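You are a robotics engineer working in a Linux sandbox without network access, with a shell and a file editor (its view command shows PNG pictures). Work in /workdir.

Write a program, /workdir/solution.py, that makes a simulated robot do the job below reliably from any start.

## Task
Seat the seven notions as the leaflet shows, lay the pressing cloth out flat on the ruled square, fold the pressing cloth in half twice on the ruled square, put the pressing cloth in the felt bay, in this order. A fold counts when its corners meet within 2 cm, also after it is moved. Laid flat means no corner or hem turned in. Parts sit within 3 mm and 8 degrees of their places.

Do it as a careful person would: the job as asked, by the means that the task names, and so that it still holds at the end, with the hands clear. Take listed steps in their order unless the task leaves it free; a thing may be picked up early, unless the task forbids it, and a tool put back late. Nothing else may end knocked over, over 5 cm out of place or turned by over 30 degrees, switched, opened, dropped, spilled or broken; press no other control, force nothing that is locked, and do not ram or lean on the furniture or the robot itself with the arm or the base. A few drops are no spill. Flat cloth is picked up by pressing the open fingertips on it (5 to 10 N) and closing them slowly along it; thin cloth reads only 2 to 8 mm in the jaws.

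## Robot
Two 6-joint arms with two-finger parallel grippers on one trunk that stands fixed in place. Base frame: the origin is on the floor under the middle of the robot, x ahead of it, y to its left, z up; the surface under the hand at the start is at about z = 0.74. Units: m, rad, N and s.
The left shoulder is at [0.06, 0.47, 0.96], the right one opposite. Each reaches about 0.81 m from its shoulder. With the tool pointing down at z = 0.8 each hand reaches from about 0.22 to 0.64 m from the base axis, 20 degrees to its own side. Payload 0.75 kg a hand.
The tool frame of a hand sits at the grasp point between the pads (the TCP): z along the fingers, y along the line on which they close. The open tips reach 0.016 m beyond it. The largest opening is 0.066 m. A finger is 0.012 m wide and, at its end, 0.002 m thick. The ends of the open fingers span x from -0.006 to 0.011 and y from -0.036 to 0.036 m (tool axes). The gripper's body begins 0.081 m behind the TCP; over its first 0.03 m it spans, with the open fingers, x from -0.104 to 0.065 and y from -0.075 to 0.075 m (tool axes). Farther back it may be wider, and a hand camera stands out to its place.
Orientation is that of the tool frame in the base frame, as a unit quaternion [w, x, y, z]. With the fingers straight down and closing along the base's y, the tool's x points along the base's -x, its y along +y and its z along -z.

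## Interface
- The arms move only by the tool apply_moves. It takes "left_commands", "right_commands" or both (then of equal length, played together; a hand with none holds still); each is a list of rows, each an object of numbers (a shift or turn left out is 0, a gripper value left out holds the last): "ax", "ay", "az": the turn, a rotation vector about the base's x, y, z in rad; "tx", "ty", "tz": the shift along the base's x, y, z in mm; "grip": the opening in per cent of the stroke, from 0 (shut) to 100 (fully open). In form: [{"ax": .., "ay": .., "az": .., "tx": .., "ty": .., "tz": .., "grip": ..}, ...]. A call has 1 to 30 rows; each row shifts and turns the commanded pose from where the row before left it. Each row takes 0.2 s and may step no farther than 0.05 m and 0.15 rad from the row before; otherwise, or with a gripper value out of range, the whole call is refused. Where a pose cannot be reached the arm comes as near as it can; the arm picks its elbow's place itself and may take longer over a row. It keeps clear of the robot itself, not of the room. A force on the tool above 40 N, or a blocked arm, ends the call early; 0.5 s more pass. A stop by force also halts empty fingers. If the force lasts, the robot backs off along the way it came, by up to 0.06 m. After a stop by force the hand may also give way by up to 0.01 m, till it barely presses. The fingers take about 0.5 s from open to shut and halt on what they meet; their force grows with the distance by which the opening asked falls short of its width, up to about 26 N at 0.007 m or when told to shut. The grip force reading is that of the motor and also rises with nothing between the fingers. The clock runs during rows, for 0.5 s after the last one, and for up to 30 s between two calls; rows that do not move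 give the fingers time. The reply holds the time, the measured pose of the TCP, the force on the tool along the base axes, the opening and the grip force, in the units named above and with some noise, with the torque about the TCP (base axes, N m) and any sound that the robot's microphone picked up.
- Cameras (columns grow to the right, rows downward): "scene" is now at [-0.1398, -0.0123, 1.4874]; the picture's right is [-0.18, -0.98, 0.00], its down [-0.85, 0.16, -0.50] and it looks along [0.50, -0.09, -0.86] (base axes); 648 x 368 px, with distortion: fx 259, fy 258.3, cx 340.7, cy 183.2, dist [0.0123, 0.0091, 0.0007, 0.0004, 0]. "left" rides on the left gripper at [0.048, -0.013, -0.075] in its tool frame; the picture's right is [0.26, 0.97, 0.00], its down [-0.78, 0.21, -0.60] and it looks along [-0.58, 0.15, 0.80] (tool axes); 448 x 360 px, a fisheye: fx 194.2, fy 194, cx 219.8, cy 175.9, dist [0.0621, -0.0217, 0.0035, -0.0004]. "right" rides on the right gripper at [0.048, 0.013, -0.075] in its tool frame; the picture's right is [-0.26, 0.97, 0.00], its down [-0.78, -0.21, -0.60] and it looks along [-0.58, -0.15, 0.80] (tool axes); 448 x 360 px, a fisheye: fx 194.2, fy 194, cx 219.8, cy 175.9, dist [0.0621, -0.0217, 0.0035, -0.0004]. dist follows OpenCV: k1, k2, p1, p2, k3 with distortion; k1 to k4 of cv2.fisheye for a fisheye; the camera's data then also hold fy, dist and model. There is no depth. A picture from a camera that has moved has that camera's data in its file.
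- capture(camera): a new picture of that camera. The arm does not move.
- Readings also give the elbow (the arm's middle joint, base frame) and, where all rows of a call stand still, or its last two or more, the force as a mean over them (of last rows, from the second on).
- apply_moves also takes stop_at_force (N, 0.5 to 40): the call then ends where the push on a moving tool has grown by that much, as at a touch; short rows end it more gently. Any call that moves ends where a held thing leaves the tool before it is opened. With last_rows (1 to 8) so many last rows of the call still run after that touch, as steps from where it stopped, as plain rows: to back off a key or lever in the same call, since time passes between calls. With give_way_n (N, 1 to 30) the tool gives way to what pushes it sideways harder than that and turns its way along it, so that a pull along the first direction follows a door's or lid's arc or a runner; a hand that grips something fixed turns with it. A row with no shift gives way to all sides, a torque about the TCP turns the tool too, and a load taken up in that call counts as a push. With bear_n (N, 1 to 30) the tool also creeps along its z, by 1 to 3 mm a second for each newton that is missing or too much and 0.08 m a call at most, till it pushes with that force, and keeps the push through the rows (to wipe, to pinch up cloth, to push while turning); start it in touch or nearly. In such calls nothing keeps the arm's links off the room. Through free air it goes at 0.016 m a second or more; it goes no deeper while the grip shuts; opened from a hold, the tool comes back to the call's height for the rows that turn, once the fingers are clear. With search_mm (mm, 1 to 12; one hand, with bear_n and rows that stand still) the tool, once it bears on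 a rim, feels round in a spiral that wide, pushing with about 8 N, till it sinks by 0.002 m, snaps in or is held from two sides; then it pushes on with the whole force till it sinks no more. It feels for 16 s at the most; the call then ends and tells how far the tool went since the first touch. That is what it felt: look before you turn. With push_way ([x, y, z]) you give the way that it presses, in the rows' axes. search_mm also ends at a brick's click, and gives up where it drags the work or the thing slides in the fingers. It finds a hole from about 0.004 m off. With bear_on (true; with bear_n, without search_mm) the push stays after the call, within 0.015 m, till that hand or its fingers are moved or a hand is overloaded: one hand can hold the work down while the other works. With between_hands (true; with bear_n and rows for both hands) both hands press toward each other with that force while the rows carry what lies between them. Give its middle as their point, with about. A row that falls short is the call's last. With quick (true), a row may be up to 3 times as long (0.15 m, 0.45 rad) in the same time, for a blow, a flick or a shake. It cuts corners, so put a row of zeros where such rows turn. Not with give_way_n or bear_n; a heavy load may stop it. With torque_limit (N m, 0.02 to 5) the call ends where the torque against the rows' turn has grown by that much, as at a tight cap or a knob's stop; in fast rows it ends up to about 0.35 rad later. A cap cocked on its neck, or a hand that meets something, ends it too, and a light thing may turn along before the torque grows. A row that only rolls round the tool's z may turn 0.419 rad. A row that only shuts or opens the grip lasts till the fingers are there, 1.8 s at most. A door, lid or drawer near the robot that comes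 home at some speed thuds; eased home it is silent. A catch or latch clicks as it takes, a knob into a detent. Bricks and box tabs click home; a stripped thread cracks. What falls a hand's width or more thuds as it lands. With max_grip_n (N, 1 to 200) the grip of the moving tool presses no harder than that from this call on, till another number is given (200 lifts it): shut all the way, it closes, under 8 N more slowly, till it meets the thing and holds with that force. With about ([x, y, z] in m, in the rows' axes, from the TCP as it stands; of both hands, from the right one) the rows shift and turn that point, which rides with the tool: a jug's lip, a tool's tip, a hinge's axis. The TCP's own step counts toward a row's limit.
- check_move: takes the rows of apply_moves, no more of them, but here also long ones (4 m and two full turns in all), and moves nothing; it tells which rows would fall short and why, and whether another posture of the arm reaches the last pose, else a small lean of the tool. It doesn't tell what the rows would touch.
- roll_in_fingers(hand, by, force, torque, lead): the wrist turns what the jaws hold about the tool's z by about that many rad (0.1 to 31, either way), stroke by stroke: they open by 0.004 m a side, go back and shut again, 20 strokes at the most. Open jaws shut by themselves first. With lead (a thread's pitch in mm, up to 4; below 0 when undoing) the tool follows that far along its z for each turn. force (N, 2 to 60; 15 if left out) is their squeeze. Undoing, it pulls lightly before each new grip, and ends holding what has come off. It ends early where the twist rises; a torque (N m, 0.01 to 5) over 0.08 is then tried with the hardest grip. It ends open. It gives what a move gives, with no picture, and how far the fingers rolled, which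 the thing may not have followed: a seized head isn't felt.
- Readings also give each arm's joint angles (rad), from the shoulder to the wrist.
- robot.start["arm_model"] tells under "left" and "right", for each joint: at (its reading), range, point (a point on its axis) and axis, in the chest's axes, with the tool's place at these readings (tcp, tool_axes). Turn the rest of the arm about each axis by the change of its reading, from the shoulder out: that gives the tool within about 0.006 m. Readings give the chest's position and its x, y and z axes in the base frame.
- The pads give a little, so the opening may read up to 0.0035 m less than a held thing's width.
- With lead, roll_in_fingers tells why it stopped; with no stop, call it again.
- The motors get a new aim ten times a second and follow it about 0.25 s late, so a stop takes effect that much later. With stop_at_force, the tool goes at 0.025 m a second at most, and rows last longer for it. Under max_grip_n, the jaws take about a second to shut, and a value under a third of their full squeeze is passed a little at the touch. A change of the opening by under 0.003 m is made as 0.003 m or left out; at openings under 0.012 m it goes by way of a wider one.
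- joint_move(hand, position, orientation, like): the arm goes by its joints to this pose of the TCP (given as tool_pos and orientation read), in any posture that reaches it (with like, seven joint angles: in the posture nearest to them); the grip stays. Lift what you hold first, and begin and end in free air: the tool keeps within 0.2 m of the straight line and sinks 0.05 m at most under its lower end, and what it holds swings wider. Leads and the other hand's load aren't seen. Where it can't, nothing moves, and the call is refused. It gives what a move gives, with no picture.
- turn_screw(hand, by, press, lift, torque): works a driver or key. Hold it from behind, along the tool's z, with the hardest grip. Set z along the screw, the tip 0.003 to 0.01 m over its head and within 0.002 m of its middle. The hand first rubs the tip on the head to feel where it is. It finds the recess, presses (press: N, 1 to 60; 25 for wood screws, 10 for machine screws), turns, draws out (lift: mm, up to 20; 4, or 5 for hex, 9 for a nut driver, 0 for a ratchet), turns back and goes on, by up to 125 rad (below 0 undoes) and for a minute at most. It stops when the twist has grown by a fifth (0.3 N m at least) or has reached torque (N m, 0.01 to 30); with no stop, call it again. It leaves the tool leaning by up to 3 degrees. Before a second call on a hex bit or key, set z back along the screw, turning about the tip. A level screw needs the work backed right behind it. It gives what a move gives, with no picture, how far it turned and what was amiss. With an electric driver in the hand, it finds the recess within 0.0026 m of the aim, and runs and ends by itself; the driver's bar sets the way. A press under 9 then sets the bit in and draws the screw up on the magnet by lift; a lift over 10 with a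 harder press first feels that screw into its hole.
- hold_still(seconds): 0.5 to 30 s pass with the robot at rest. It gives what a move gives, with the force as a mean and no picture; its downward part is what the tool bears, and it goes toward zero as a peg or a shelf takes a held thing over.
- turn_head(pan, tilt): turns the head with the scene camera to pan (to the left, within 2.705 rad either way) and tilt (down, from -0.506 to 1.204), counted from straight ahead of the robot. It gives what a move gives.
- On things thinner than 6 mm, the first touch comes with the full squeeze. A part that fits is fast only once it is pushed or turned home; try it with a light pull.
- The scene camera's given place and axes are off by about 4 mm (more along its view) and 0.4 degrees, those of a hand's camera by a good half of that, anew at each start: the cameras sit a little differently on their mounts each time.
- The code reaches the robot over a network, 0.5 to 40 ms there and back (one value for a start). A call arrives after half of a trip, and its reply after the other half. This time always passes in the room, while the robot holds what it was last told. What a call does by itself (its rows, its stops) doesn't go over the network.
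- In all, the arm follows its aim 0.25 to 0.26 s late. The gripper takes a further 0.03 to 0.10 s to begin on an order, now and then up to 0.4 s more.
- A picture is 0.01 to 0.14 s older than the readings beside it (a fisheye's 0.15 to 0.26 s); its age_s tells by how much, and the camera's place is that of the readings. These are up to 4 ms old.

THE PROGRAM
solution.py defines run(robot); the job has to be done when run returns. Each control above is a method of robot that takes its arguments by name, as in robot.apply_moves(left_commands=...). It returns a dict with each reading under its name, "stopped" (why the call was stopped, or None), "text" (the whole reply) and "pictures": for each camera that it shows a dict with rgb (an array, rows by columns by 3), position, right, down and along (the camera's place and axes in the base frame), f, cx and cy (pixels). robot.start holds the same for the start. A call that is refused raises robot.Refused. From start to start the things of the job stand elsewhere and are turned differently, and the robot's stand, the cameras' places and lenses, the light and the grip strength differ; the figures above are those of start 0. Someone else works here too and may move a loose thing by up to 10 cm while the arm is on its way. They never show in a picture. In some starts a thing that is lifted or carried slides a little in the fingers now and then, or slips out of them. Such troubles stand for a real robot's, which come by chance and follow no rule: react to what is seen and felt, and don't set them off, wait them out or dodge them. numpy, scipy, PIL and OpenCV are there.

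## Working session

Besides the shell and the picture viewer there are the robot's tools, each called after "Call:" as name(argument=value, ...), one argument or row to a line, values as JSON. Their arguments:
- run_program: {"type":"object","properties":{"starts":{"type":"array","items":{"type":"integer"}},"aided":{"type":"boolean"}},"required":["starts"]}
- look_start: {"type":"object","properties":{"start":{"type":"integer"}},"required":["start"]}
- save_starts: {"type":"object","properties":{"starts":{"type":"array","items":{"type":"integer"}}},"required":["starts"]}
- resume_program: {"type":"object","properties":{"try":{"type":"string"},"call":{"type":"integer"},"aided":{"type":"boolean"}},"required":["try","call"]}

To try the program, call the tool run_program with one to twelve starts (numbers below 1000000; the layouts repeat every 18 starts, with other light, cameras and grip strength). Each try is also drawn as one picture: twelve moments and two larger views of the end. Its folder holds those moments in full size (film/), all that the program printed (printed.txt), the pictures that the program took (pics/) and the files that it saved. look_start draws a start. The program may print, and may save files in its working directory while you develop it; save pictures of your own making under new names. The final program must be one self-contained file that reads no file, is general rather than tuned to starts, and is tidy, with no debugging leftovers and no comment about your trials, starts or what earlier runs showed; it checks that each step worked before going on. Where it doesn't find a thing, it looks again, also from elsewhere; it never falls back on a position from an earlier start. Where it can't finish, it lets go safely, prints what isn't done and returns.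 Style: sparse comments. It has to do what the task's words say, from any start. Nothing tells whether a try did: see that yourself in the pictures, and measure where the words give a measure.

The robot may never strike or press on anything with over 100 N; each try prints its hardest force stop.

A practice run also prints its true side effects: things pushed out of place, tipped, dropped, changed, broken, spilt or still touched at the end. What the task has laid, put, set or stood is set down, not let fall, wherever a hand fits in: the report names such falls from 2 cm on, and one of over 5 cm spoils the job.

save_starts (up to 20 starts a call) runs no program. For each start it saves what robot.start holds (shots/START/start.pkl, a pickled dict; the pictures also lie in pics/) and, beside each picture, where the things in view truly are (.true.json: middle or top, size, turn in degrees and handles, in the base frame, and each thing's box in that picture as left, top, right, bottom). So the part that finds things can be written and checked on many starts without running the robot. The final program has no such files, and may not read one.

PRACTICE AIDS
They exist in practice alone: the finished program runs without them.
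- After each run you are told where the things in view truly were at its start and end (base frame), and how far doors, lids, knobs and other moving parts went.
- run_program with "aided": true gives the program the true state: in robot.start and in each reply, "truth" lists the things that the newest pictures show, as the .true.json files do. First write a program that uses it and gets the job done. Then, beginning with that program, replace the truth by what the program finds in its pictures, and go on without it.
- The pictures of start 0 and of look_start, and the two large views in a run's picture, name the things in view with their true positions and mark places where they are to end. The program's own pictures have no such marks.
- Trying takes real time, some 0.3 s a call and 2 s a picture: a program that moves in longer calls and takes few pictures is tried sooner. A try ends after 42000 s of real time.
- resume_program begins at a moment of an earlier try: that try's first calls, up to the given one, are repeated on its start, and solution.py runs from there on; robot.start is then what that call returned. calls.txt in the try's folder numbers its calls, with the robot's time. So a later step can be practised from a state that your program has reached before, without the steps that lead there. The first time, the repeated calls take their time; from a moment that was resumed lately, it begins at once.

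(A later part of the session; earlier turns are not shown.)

Call:
run_program(
  starts=[0],
)

```text
start 0: the program ran to its end; ended at 150 s after 180 calls; force stops 0; side effects: none; picture: runs/005_start0/film.png
truly, at the start (base frame, m): blue cotton reel middle [0.363, 0.155, 0.764], turned 179.0 degrees; red cotton reel middle [0.37, 0.352, 0.764], turned -89.0 degrees; black cotton reel middle [0.392, 0.268, 0.764], turned 78.0 degrees; tailors thimble middle [0.297, 0.219, 0.755], turned 163.0 degrees; round tape measure middle [0.281, 0.357, 0.755], turned 74.0 degrees; little pincushion middle [0.293, 0.271, 0.763], turned -150.0 degrees; chalk pen middle [0.311, 0.174, 0.776], turned 47.0 degrees; pressing cloth middle [0.52, 0.341, 0.756], its own corners [[0.473, 0.446, 0.741], [0.46, 0.3, 0.74], [0.578, 0.287, 0.741], [0.589, 0.436, 0.741]], 30% lying open; ruled square top [0.4, -0.08, 0.74], turned -90.0 degrees; felt bay top [0.475, -0.415, 0.748], turned -90.0 degrees; pink notions tray middle [0.323, 0.255, 0.746], turned -89.0 degrees; patched orange t-shirt middle [0.756, 0.321, 0.778], its own corners (two of the hem, then the upper outer ends) [[0.786, 0.298, 0.745], [0.728, 0.309, 0.745], [0.661, 0.288, 0.745], [0.806, 0.364, 0.745]], the middle of its top edge [0.721, 0.325, 0.804], 17% lying open; mending basket middle [0.745, 0.315, 0.767], turned -90.0 degrees
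truly, at the end (base frame, m): blue cotton reel middle [0.363, 0.155, 0.764], turned 179.0 degrees; red cotton reel middle [0.37, 0.352, 0.764], turned -89.0 degrees; black cotton reel middle [0.392, 0.268, 0.764], turned 78.0 degrees; tailors thimble middle [0.297, 0.219, 0.755], turned 163.0 degrees; round tape measure middle [0.281, 0.357, 0.755], turned 74.0 degrees; little pincushion middle [0.293, 0.271, 0.763], turned -150.0 degrees; chalk pen middle [0.311, 0.174, 0.776], turned 47.0 degrees; pressing cloth middle [0.52, 0.341, 0.756], its own corners [[0.473, 0.446, 0.741], [0.46, 0.3, 0.74], [0.578, 0.287, 0.741], [0.589, 0.436, 0.741]], 30% lying open; ruled square top [0.4, -0.08, 0.74], turned -90.0 degrees; felt bay top [0.475, -0.415, 0.748], turned -90.0 degrees; pink notions tray middle [0.323, 0.255, 0.746], turned -89.0 degrees; leaflet middle [0.691, -0.06, 0.873], turned -84.0 degrees; wooden fitting tray middle [0.41, -0.415, 0.758], turned -90.0 degrees; patched orange t-shirt middle [0.756, 0.321, 0.778], its own corners (two of the hem, then the upper outer ends) [[0.786, 0.298, 0.745], [0.728, 0.309, 0.745], [0.661, 0.288, 0.745], [0.806, 0.364, 0.745]], the middle of its top edge [0.721, 0.325, 0.804], 17% lying open; mending basket middle [0.745, 0.315, 0.767], turned -90.0 degrees
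```

```bash
cd /workdir; python3 -c "import matplotlib; print(matplotlib.__version__)"; cat > plot.py <<'EOF'
import numpy as np, cv2
COL=[(0,0,255),(0,160,0),(255,0,0),(0,150,200),(200,0,200),(150,150,0)]
def panel(series,title,W=1400,H=150,dots=True):
    im=np.full((H,W,3),255,np.uint8); lo=min(np.min(s) for s in series); hi=max(np.max(s) for s in series)+1e-9
    for k,s in enumerate(series):
        p=np.stack([40+np.arange(len(s))*(W-50)/max(1,len(s)-1),H-5-(np.array(s)-lo)/(hi-lo)*(H-10)],1).astype(np.int32)
        cv2.polylines(im,[p],False,COL[k],1,cv2.LINE_AA)
        if dots:
            for q in p: cv2.circle(im,tuple(map(int,q)),2,COL[k],-1)
    cv2.putText(im,'%.1f'%hi,(0,12),0,0.4,(0,0,0)); cv2.putText(im,'%.1f'%lo,(0,H-3),0,0.4,(0,0,0)); cv2.putText(im,title,(0,H//2),0,0.45,(0,0,0)); im[-1]=0
    return im
EOF
python3 -c "
from kin import *
from plot import *
st,log=pickle.load(open('runs/005_start0/log.pkl','rb')); h='right'
K=Kin(st['arm_model'][h],np.array(st['chest position']))
out=[]
for seg in (log[1:89],log[91:179]):
    c=np.array([r['cmd'][1] for r in seg])*1e3; m=np.array([r[h+'_tool_pos'] for r in seg])*1e3; c0=c[0]
    lag=[]
    for r in seg:
        q=np.array(r[h+'_joint angles'])[IDX]; p,R,J=K.fk(q); e=np.r_[r['cmd'][1]-r[h+'_tool_pos'],Rot.from_matrix(r['cmd'][2]@qR(r[h+'_orientation']).T).as_rotvec()]
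        lag.append(np.linalg.solve(J,e)*1e3)
    lag=np.array(lag); F=np.array([r[h+'_force'] for r in seg])
    out+=[panel([(c-c0)[:,i] for i in range(3)],'cmd',H=90),panel([(m-c0)[:,i] for i in range(3)],'meas'),panel(list(lag.T),'lag',H=200),panel(list(F.T),'F',H=100)]
cv2.imwrite('view/a.png',np.vstack(out))
"

```

```text
Traceback (most recent call last):
  File "<string>", line 1, in <module>
    import matplotlib; print(matplotlib.__version__)
    ^^^^^^^^^^^^^^^^^
ModuleNotFoundError: No module named 'matplotlib'
```

View /workdir/view/a.png

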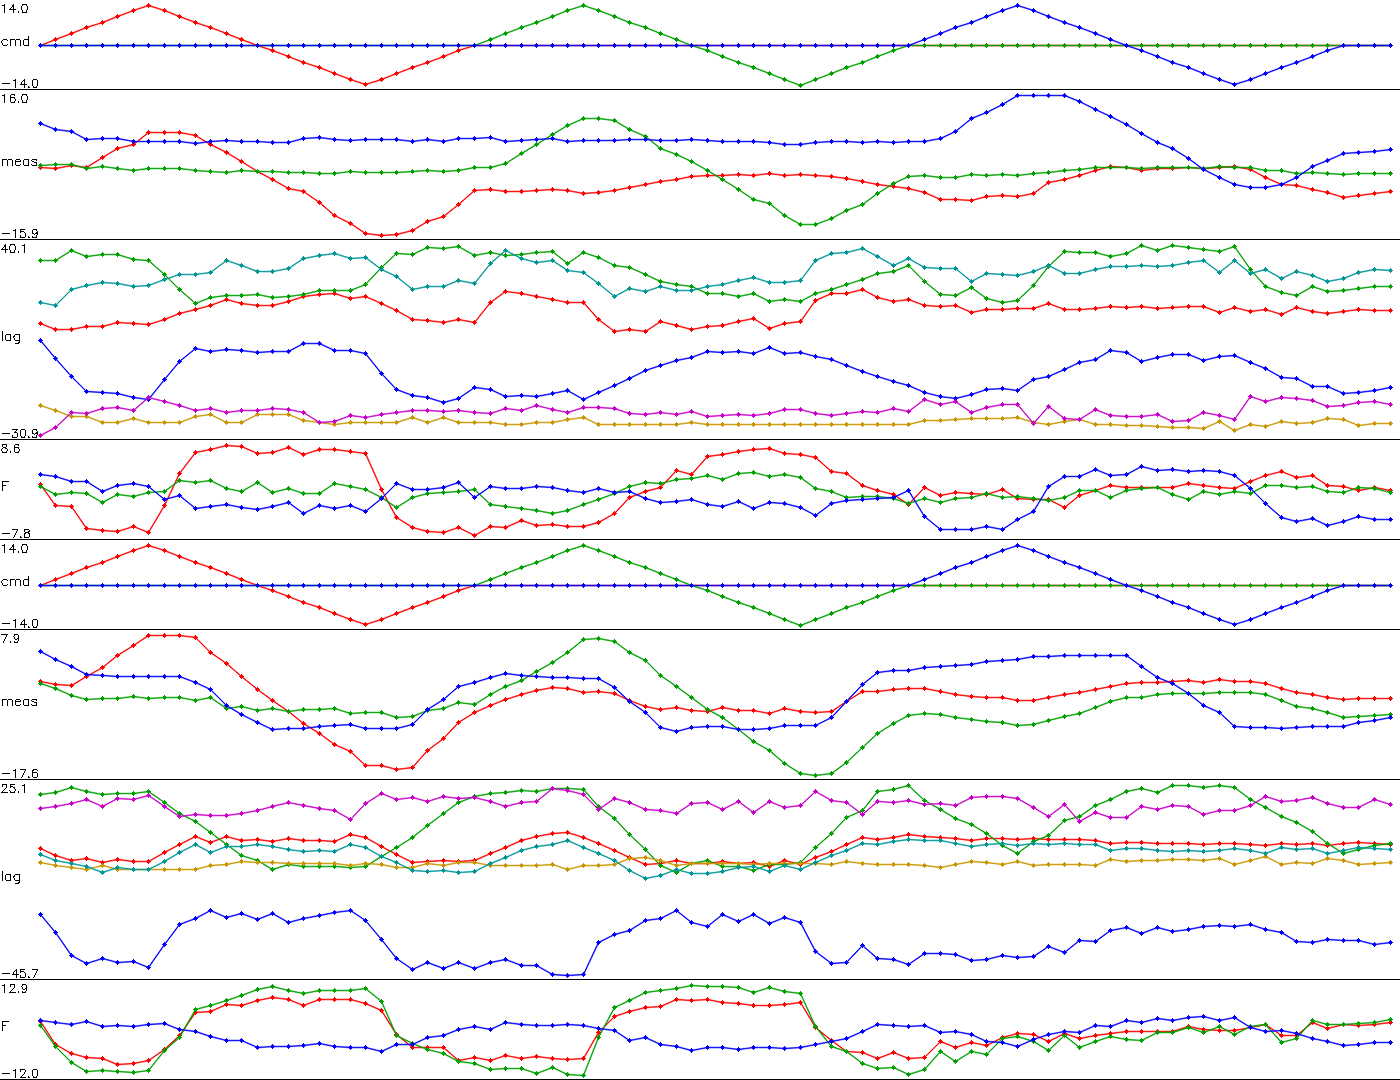

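```bash
cd /workdir; python3 -c "
from kin import *
from mont import montage
ims=[]
for h in ('left','right'):
  for s in (0,1,2,3):
    st=pickle.load(open(f'shots/{s}/start.pkl','rb')); c=Cam(st['pictures'][h]); p=np.array(st[h+'_tool_pos']); R=qR(st[h+'_orientation'])
    if s<3: print(h,np.round(R.T@(c.pos-p),4),np.round((R.T@c.R).T,3).tolist(),c.f,c.c,st[h+'_grip_width'])
    im=c.rgb[:,:,::-1].astype(np.float32)/255; im=(im**0.5*255).astype(np.uint8)
    S=3; im=cv2.resize(im,None,fx=S,fy=S,interpolation=cv2.INTER_CUBIC)
    for x in (-0.006,0.006):
        for y in (-0.033,0.033,0):
            for z in (0.016,0.0):
                u=(c.project(p+R@[x,y,z])+0.5)*S
                cv2.circle(im,tuple(u.astype(int)),2,(0,0,255) if z else (0,255,0),-1)
    ims.append(im[95*S:215*S,135*S:310*S][::-1,::-1])
cv2.imwrite('view/a.png',montage(ims,4,0.9))
"

```

```text
left [ 0.0473 -0.0133 -0.0757] [[0.256, 0.967, -0.001], [-0.775, 0.205, -0.597], [-0.577, 0.154, 0.802]] [194.2 194. ] [219.8 175.9] 0.0661
left [ 0.0478 -0.0128 -0.075 ] [[0.255, 0.967, -0.001], [-0.776, 0.204, -0.597], [-0.577, 0.153, 0.803]] [194.2 194. ] [219.8 175.9] 0.066
left [ 0.0476 -0.0128 -0.0751] [[0.257, 0.966, 0.001], [-0.776, 0.207, -0.596], [-0.576, 0.153, 0.803]] [194.2 194. ] [219.8 175.9] 0.066
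right [ 0.0474  0.0119 -0.0751] [[-0.257, 0.966, -0.001], [-0.775, -0.207, -0.597], [-0.577, -0.153, 0.802]] [194.2 194. ] [219.8 175.9] 0.0661
right [ 0.0475  0.0122 -0.0748] [[-0.257, 0.966, 0.0], [-0.776, -0.206, -0.596], [-0.576, -0.154, 0.803]] [194.2 194. ] [219.8 175.9] 0.066
right [ 0.0475  0.0117 -0.0749] [[-0.255, 0.967, -0.0], [-0.776, -0.205, -0.596], [-0.577, -0.152, 0.803]] [194.2 194. ] [219.8 175.9] 0.066
```

View /workdir/view/a.png

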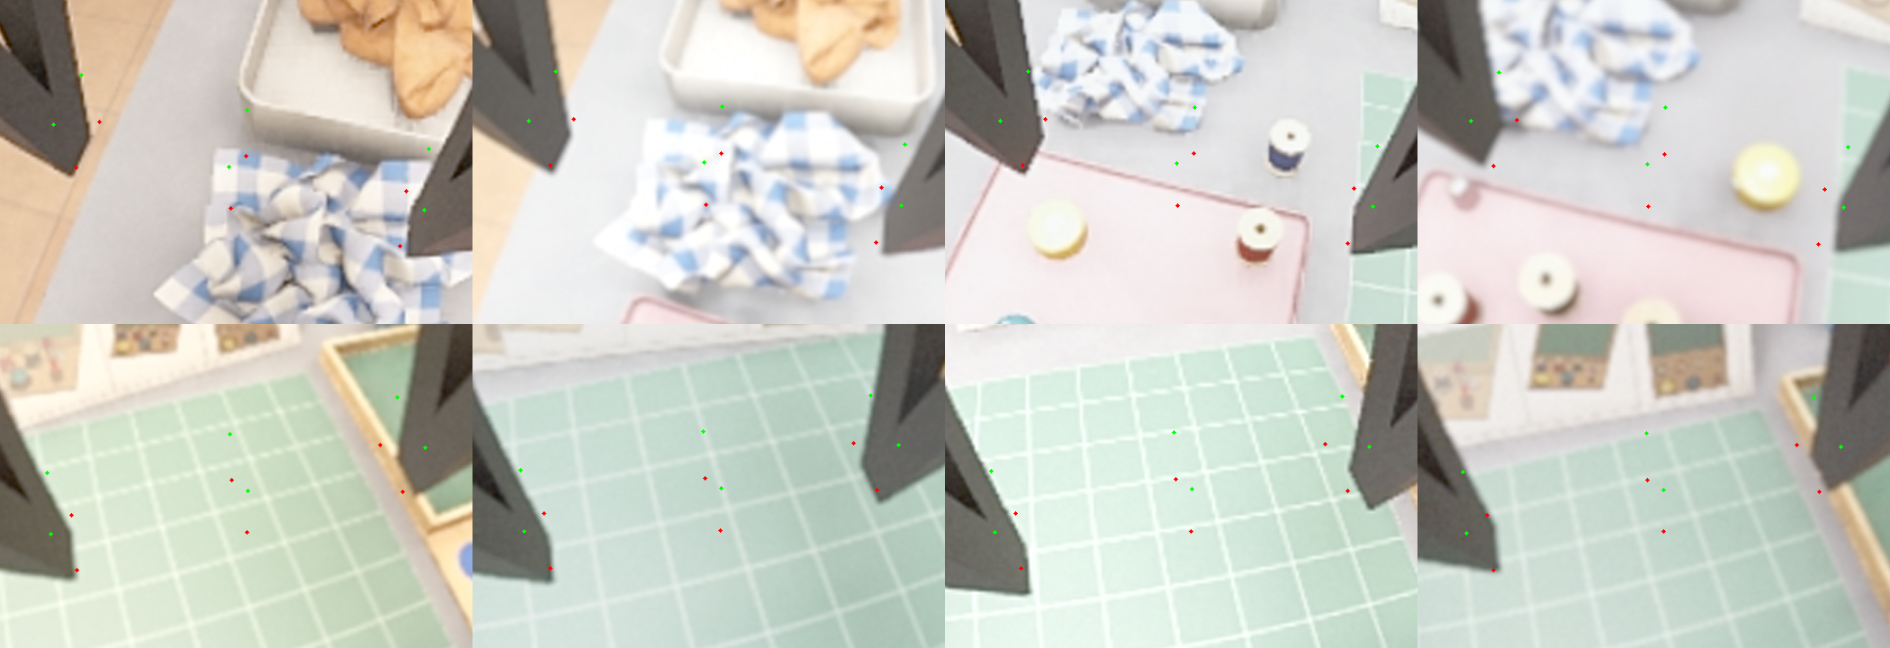

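```bash
mkdir -p /workdir/src; cd /workdir; cat > src/a_geometry.py <<'EOF'
"""Seats the notions in the fitting tray, then spreads, folds and stows the pressing cloth."""
import copy
import itertools

import cv2
import numpy as np
from scipy import ndimage
from scipy.spatial.transform import Rotation

TABLE = 0.74
UP = np.array([0.0, 0.0, 1.0])
DOWN = np.diag([-1.0, 1.0, -1.0])


class Failed(Exception):
    pass


def unit(v):
    v = np.asarray(v, float)
    return v / (np.linalg.norm(v, axis=-1, keepdims=True) + 1e-12)


def length(v):
    return np.linalg.norm(v, axis=-1)


def turn(rotvec):
    return Rotation.from_rotvec(rotvec).as_matrix()


def turn_between(a, b):
    return Rotation.from_matrix(b @ a.T).as_rotvec()


def heading(angle):
    return np.stack([np.cos(angle), np.sin(angle), np.zeros_like(angle)], -1)


def bearing(v):
    return np.arctan2(v[1], v[0])


def wrap(angle, period=2 * np.pi):
    return (angle + period / 2) % period - period / 2


def at_height(p, z):
    return np.array([p[0], p[1], z])


class Pose:
    def __init__(self, p, R):
        self.p, self.R = np.array(p, float), np.array(R, float)

    def __call__(self, local):
        return np.asarray(local, float) @ self.R.T + self.p

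    def local(self, world):
        return (np.asarray(world, float) - self.p) @ self.R

    def __mul__(self, other):
        return Pose(self(other.p), self.R @ other.R)

    def inverse(self):
        return Pose(-self.p @ self.R, self.R.T)

    def nudged(self, twist):
        return Pose(self.p + twist[:3], turn(twist[3:]) @ self.R)

    def shifted(self, shift):
        return Pose(self.p + shift, self.R)

    def twist_to(self, other):
        return np.r_[other.p - self.p, turn_between(self.R, other.R)]


def flat_pose(x, y, yaw, z=TABLE):
    return Pose([x, y, z], turn(UP * yaw))


class View:
    """One picture with its lens and the camera's pose."""

    def __init__(self, picture):
        self.rgb = np.asarray(picture["rgb"])[..., :3].astype(np.float32)
        u, _, v = np.linalg.svd(np.array([picture["right"], picture["down"], picture["along"]], float).T)
        self.pose = Pose(picture["position"], u @ v)
        self.focal = np.array([picture["f"], picture["fy"]], float)
        self.centre = np.array([picture["cx"], picture["cy"]], float)
        self.dist = np.array(picture["dist"], float)
        self.fisheye = picture["model"] == "fisheye"

    def placed(self, pose):
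        view = copy.copy(self)
        view.pose = pose
        return view

    def pixel(self, q):
        x, y, z, k = q[..., 0], q[..., 1], q[..., 2], self.dist
        if self.fisheye:
            r = np.hypot(x, y) + 1e-12
            t = np.arctan2(r, z)
            s = t * t
            d = t * (1 + s * (k[0] + s * (k[1] + s * (k[2] + s * k[3])))) / r
            u, v = x * d, y * d
        else:
            z = np.maximum(z, 0.02)
            x, y = x / z, y / z
            s = x * x + y * y
            d = 1 + s * (k[0] + s * (k[1] + s * k[4]))
            u = x * d + 2 * k[2] * x * y + k[3] * (s + 2 * x * x)
            v = y * d + k[2] * (s + 2 * y * y) + 2 * k[3] * x * y
        return np.stack([u, v], -1) * self.focal + self.centre

    def project(self, points):
        return self.pixel(self.pose.local(points))

    def ray(self, uv):
        m, k = (np.asarray(uv, float) - self.centre) / self.focal, self.dist
        if self.fisheye:
            d = length(m) + 1e-12
            t = d
            for _ in range(8):
                s = t * t
                t = d / (1 + s * (k[0] + s * (k[1] + s * (k[2] + s * k[3]))))
            q = np.concatenate([m * (np.sin(t) / d)[..., None], np.cos(t)[..., None]], -1)
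        else:
            q = np.concatenate([m, np.ones(m.shape[:-1] + (1,))], -1)
            for _ in range(6):
                q[..., :2] -= (self.pixel(q) - uv) / self.focal
        return unit(q) @ self.pose.R.T

    def on_level(self, uv, z):
        ray = self.ray(uv)
        return self.pose.p + ray * ((z - self.pose.p[2]) / ray[..., 2])[..., None]


def sample(image, uv):
    flat = np.asarray(uv, np.float32).reshape(-1, 2)
    width = 1024
    padded = np.zeros((-(-len(flat) // width) * width, 2), np.float32)
    padded[:len(flat)] = flat
    values = cv2.remap(image, padded.reshape(-1, width, 2), None, cv2.INTER_LINEAR)
    return values.reshape((-1,) + image.shape[2:])[:len(flat)].reshape(np.shape(uv)[:-1] + image.shape[2:])


def blur(image, sigma):
    return cv2.GaussianBlur(np.asarray(image, np.float32), (0, 0), sigma)


def disc(radius):
    return cv2.getStructuringElement(cv2.MORPH_ELLIPSE, (2 * radius + 1, 2 * radius + 1))


class Plan:
    """A level raster seen from above: rows run along x, columns along y."""

    def __init__(self, xs, ys, cell, z=TABLE):
        self.origin, self.cell, self.z = np.array([xs[0], ys[0]]), cell, z
        x, y = np.meshgrid(np.arange(xs[0], xs[1], cell), np.arange(ys[0], ys[1], cell), indexing="ij")
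        self.points = np.stack([x, y, np.full_like(x, z)], -1)

    def draw(self, view, image=None):
        return sample(view.rgb if image is None else image, view.project(self.points))

    def index(self, points):
        return ((np.asarray(points)[..., :2] - self.origin) / self.cell)[..., ::-1]

    def point(self, index):
        xy = np.asarray(index, float)[..., ::-1] * self.cell + self.origin
        return np.concatenate([xy, np.full(xy.shape[:-1] + (1,), self.z)], -1)


def segment(a, b, count):
    a, b = np.array(a, float), np.array(b, float)
    points = a + (b - a) * ((np.arange(count) + 0.5) / count)[:, None]
    return points, np.tile(unit(b - a), (count, 1))


def circle(centre, radius, count):
    angles = (np.arange(count) + 0.5) * 2 * np.pi / count
    return np.array(centre, float) + radius * heading(angles), heading(angles + np.pi / 2)


def joined(curves):
    return tuple(np.concatenate(part) for part in zip(*curves))


class Fit:
    """Moves a model's curves onto the peaks of a response that is searched across them.

    curves(x) gives pixels and pixels a little farther along; response(uv) rates profiles,
    which run to the right of the curves as the picture shows them.
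    """

    def __init__(self, curves, response, spread, spans, start=None, least=0.04, noise=0.3):
        prior = np.diag(1 / np.square(spread))
        self.x = np.zeros(len(spread)) if start is None else np.array(start, float)
        self.info = prior * 0
        for span in spans:
            uv, ahead = curves(self.x)
            normal = unit(ahead - uv)[:, ::-1] * [-1, 1]
            steps = np.arange(-span - 3, span + 3.01, 0.5)
            offset, self.strength = self.peaks(response(uv[:, None] + normal[:, None] * steps[:, None]), steps, span)
            found = self.strength > least
            aim = (uv * normal).sum(1) + offset
            for _ in range(3):
                miss = (curves(self.x)[0] * normal).sum(1) - aim
                slope = np.stack([((curves(self.x + 1e-5 * e)[0] * normal).sum(1) - aim - miss) / 1e-5
                                  for e in np.eye(len(spread))], 1)
                weight = found / (1 + (miss / max(0.5, span / 4)) ** 2) ** (1 if span > 3 else 2) / noise ** 2
                self.info = slope.T @ (slope * weight[:, None])
                self.x = self.x - np.linalg.solve(self.info + prior, slope.T @ (weight * miss) + prior @ self.x)
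        self.miss = np.where(found, (curves(self.x)[0] * normal).sum(1) - aim, np.inf)
        self.good = np.abs(self.miss) < 0.8
        self.sigma = np.sqrt(np.diag(np.linalg.inv(self.info + prior)))

    @staticmethod
    def peaks(profiles, steps, span):
        left, mid, right, steps = profiles[:, :-2], profiles[:, 1:-1], profiles[:, 2:], steps[1:-1]
        rating = np.where((mid >= left) & (mid >= right) & (np.abs(steps) <= span), mid, 0)
        best = (np.arange(len(mid)), np.argmax(rating * np.exp(-0.5 * (steps / span) ** 2), 1))
        bend = np.minimum(left[best] - 2 * mid[best] + right[best], -1e-9)
        return steps[best[1]] + np.clip(0.25 * (left[best] - right[best]) / bend, -0.5, 0.5), rating[best]


def rise(profiles):
    return 4 * ndimage.gaussian_filter1d(profiles, 2.0, axis=1, order=1, mode="nearest")
EOF
cat > dev.py <<'EOF'
import glob, pickle, json, sys
def source(parts=None):
    return "\n\n".join(open(f).read() for f in sorted(glob.glob('/workdir/src/*.py')) if parts is None or f.split('/')[-1][0] in parts)
exec(compile(source(),'merged','exec'))
open('/workdir/view/merged.py','w').write(source())
from mont import montage
np.set_printoptions(precision=4,suppress=True,linewidth=170)
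def loadpic(f):
    p=json.load(open(f[:-4]+'.json')); p['rgb']=cv2.imread(f)[:,:,::-1].copy(); return p
def show(f,rgb): cv2.imwrite('/workdir/view/'+f+'.png',np.ascontiguousarray(np.clip(rgb,0,255).astype(np.uint8)[:,:,::-1]))
def truth(s):
    t={}
    for c in ['scene','left','right']:
        for th in json.load(open(f'/workdir/shots/{s}/pics/000_{c}.true.json'))['things']: t[th['name']]=th
    return t
def shot(s): return pickle.load(open(f'/workdir/shots/{s}/start.pkl','rb'))
def qR(q): return Rotation.from_quat([q[1],q[2],q[3],q[0]]).as_matrix()
def big(rgb,S): return cv2.resize(np.clip(rgb,0,255).astype(np.uint8),None,fx=S,fy=S,interpolation=cv2.INTER_CUBIC)
def dots(im,uv,S,col=(255,0,0),r=1):
    for u in np.reshape(uv,(-1,2)):
        if np.all(abs(u)<5000): cv2.circle(im,tuple((((u+0.5)*S-0.5)*16).astype(int)),int(r*16),col,-1,cv2.LINE_AA,4)
EOF
cat > t_finger.py <<'EOF'
from dev import *
def mount(h):
    s=1 if h=='left' else -1
    u,_,v=np.linalg.svd(np.array([[0.256*s,0.9667,0],[-0.7756,0.2055*s,-0.5968],[-0.5769,0.153*s,0.8023]]).T)
    return Pose([0.0475,-0.0125*s,-0.075],u@v)
data=[(h,View(shot(s)['pictures'][h]).placed(mount(h))) for s in range(18) for h in ('left','right')]
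M=np.array([[-0.006,0.033,-0.015],[-0.003,0.033,0.016],[0.006,0.034,0.016],[0.014,0.045,0.0]])
def model(M):
    out=[]
    for sg in (1,-1):
        P=M*[1,sg,1]
        for a,b,n in ((0,1,14),(1,2,6),(2,3,14)):
            p,q=P[a]+(P[b]-P[a])*0.15,P[b]-(P[b]-P[a])*0.15
            out.append(segment(p,q,n) if sg>0 else segment(q,p,n))
    return joined(out)
def resp(v):
    g=np.minimum(v.rgb.mean(-1),400)/255
    return lambda uv: rise(sample(g,uv))
v=data[0][1]; P,T=model(M)
from scipy.optimize import least_squares
X=np.zeros((36,3))
for it,span in enumerate((9,6,4,3,3,2)):
    obs=[]
    for i,(h,v) in enumerate(data):
        P,T=model(M)
        f=Fit(lambda x:(v.project(P+x),v.project(P+x+T*1e-4)),resp(v),[0.003]*3,[10,7,span],X[i],least=0.08); X[i]=f.x
        uv=v.project(P+f.x); n=unit(v.project(P+f.x+T*1e-4)-uv)[:,::-1]*[-1,1]
        ok=np.isfinite(f.miss); obs.append((n,(uv*n).sum(1)-np.where(ok,f.miss,0),ok,f.good.sum()))
    def res(z):
        Mz=M+z[:12].reshape(4,3); Xz=z[12:].reshape(36,3); P,T=model(Mz)
        r=[((v.project(P+Xz[i])*obs[i][0]).sum(1)-obs[i][1])*obs[i][2] for i,(h,v) in enumerate(data)]
        return np.r_[np.concatenate(r),Xz.mean(0)*1e5,z[:12]*300,(Mz[2,2]-0.016)*1e4,(Mz[1,1]-0.033)*1e3]
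    z=least_squares(res,np.r_[np.zeros(12),X.ravel()],loss='soft_l1',f_scale=0.4,x_scale=1e-3,max_nfev=8).x
    M=M+z[:12].reshape(4,3); X=z[12:].reshape(36,3)
print(M,[o[3] for o in obs],X.std(0),abs(X).max(0))
ims=[]
for i in range(8):
    v=data[i][1]; im=big((v.rgb/255)**0.5*255,3); dots(im,v.project(model(M)[0]+X[i]),3); ims.append(im[95*3:235*3,115*3:330*3][::-1,::-1])
show('a',montage(ims,4,0.6))
EOF
python3 t_finger.py
```

```text
[[-0.0087  0.0378 -0.0143]
 [-0.0061  0.029   0.0098]
 [ 0.0056  0.0338  0.016 ]
 [ 0.012   0.0445 -0.0012]] [np.int64(12), np.int64(13), np.int64(5), np.int64(0), np.int64(13), np.int64(9), np.int64(12), np.int64(4), np.int64(0), np.int64(11), np.int64(10), np.int64(1), np.int64(13), np.int64(12), np.int64(15), np.int64(2), np.int64(11), np.int64(14), np.int64(19), np.int64(0), np.int64(16), np.int64(1), np.int64(2), np.int64(13), np.int64(6), np.int64(4), np.int64(21), np.int64(0), np.int64(14), np.int64(0), np.int64(16), np.int64(5), np.int64(3), np.int64(0), np.int64(8), np.int64(1)] [0.0075 0.006  0.0083] [0.0192 0.0152 0.0209]
```

View /workdir/view/a.png

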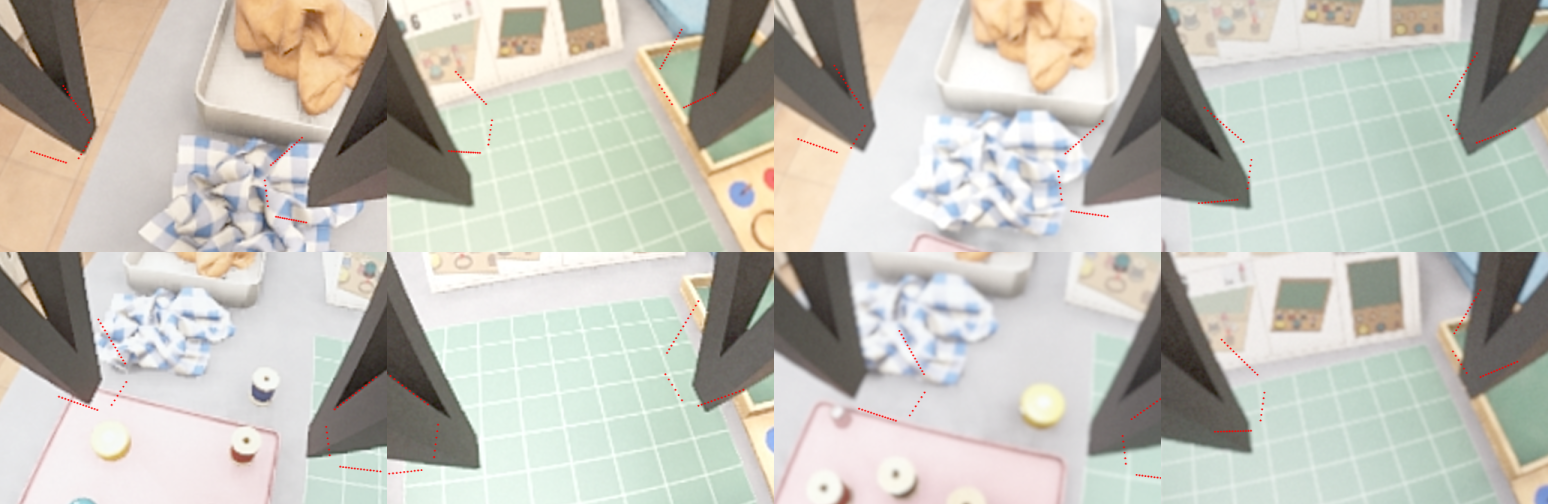

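```bash
cd /workdir; sed -i 's/segment(p,q,n) if sg>0 else/segment(p,q,n) if sg<0 else/; s/\[o\[3\] for o in obs\]/[int(o[3]) for o in obs]/' t_finger.py; python3 t_finger.py
```

```text
[[-0.0115  0.0356 -0.0141]
 [-0.0009  0.0326  0.0153]
 [ 0.0089  0.0329  0.016 ]
 [ 0.0119  0.0438 -0.0027]] [68, 68, 68, 68, 68, 68, 68, 67, 68, 68, 68, 68, 68, 68, 68, 68, 68, 68, 68, 68, 68, 68, 68, 68, 68, 66, 67, 68, 68, 67, 68, 68, 65, 68, 68, 68] [0.0018 0.0013 0.0025] [0.0036 0.0032 0.0065]
```

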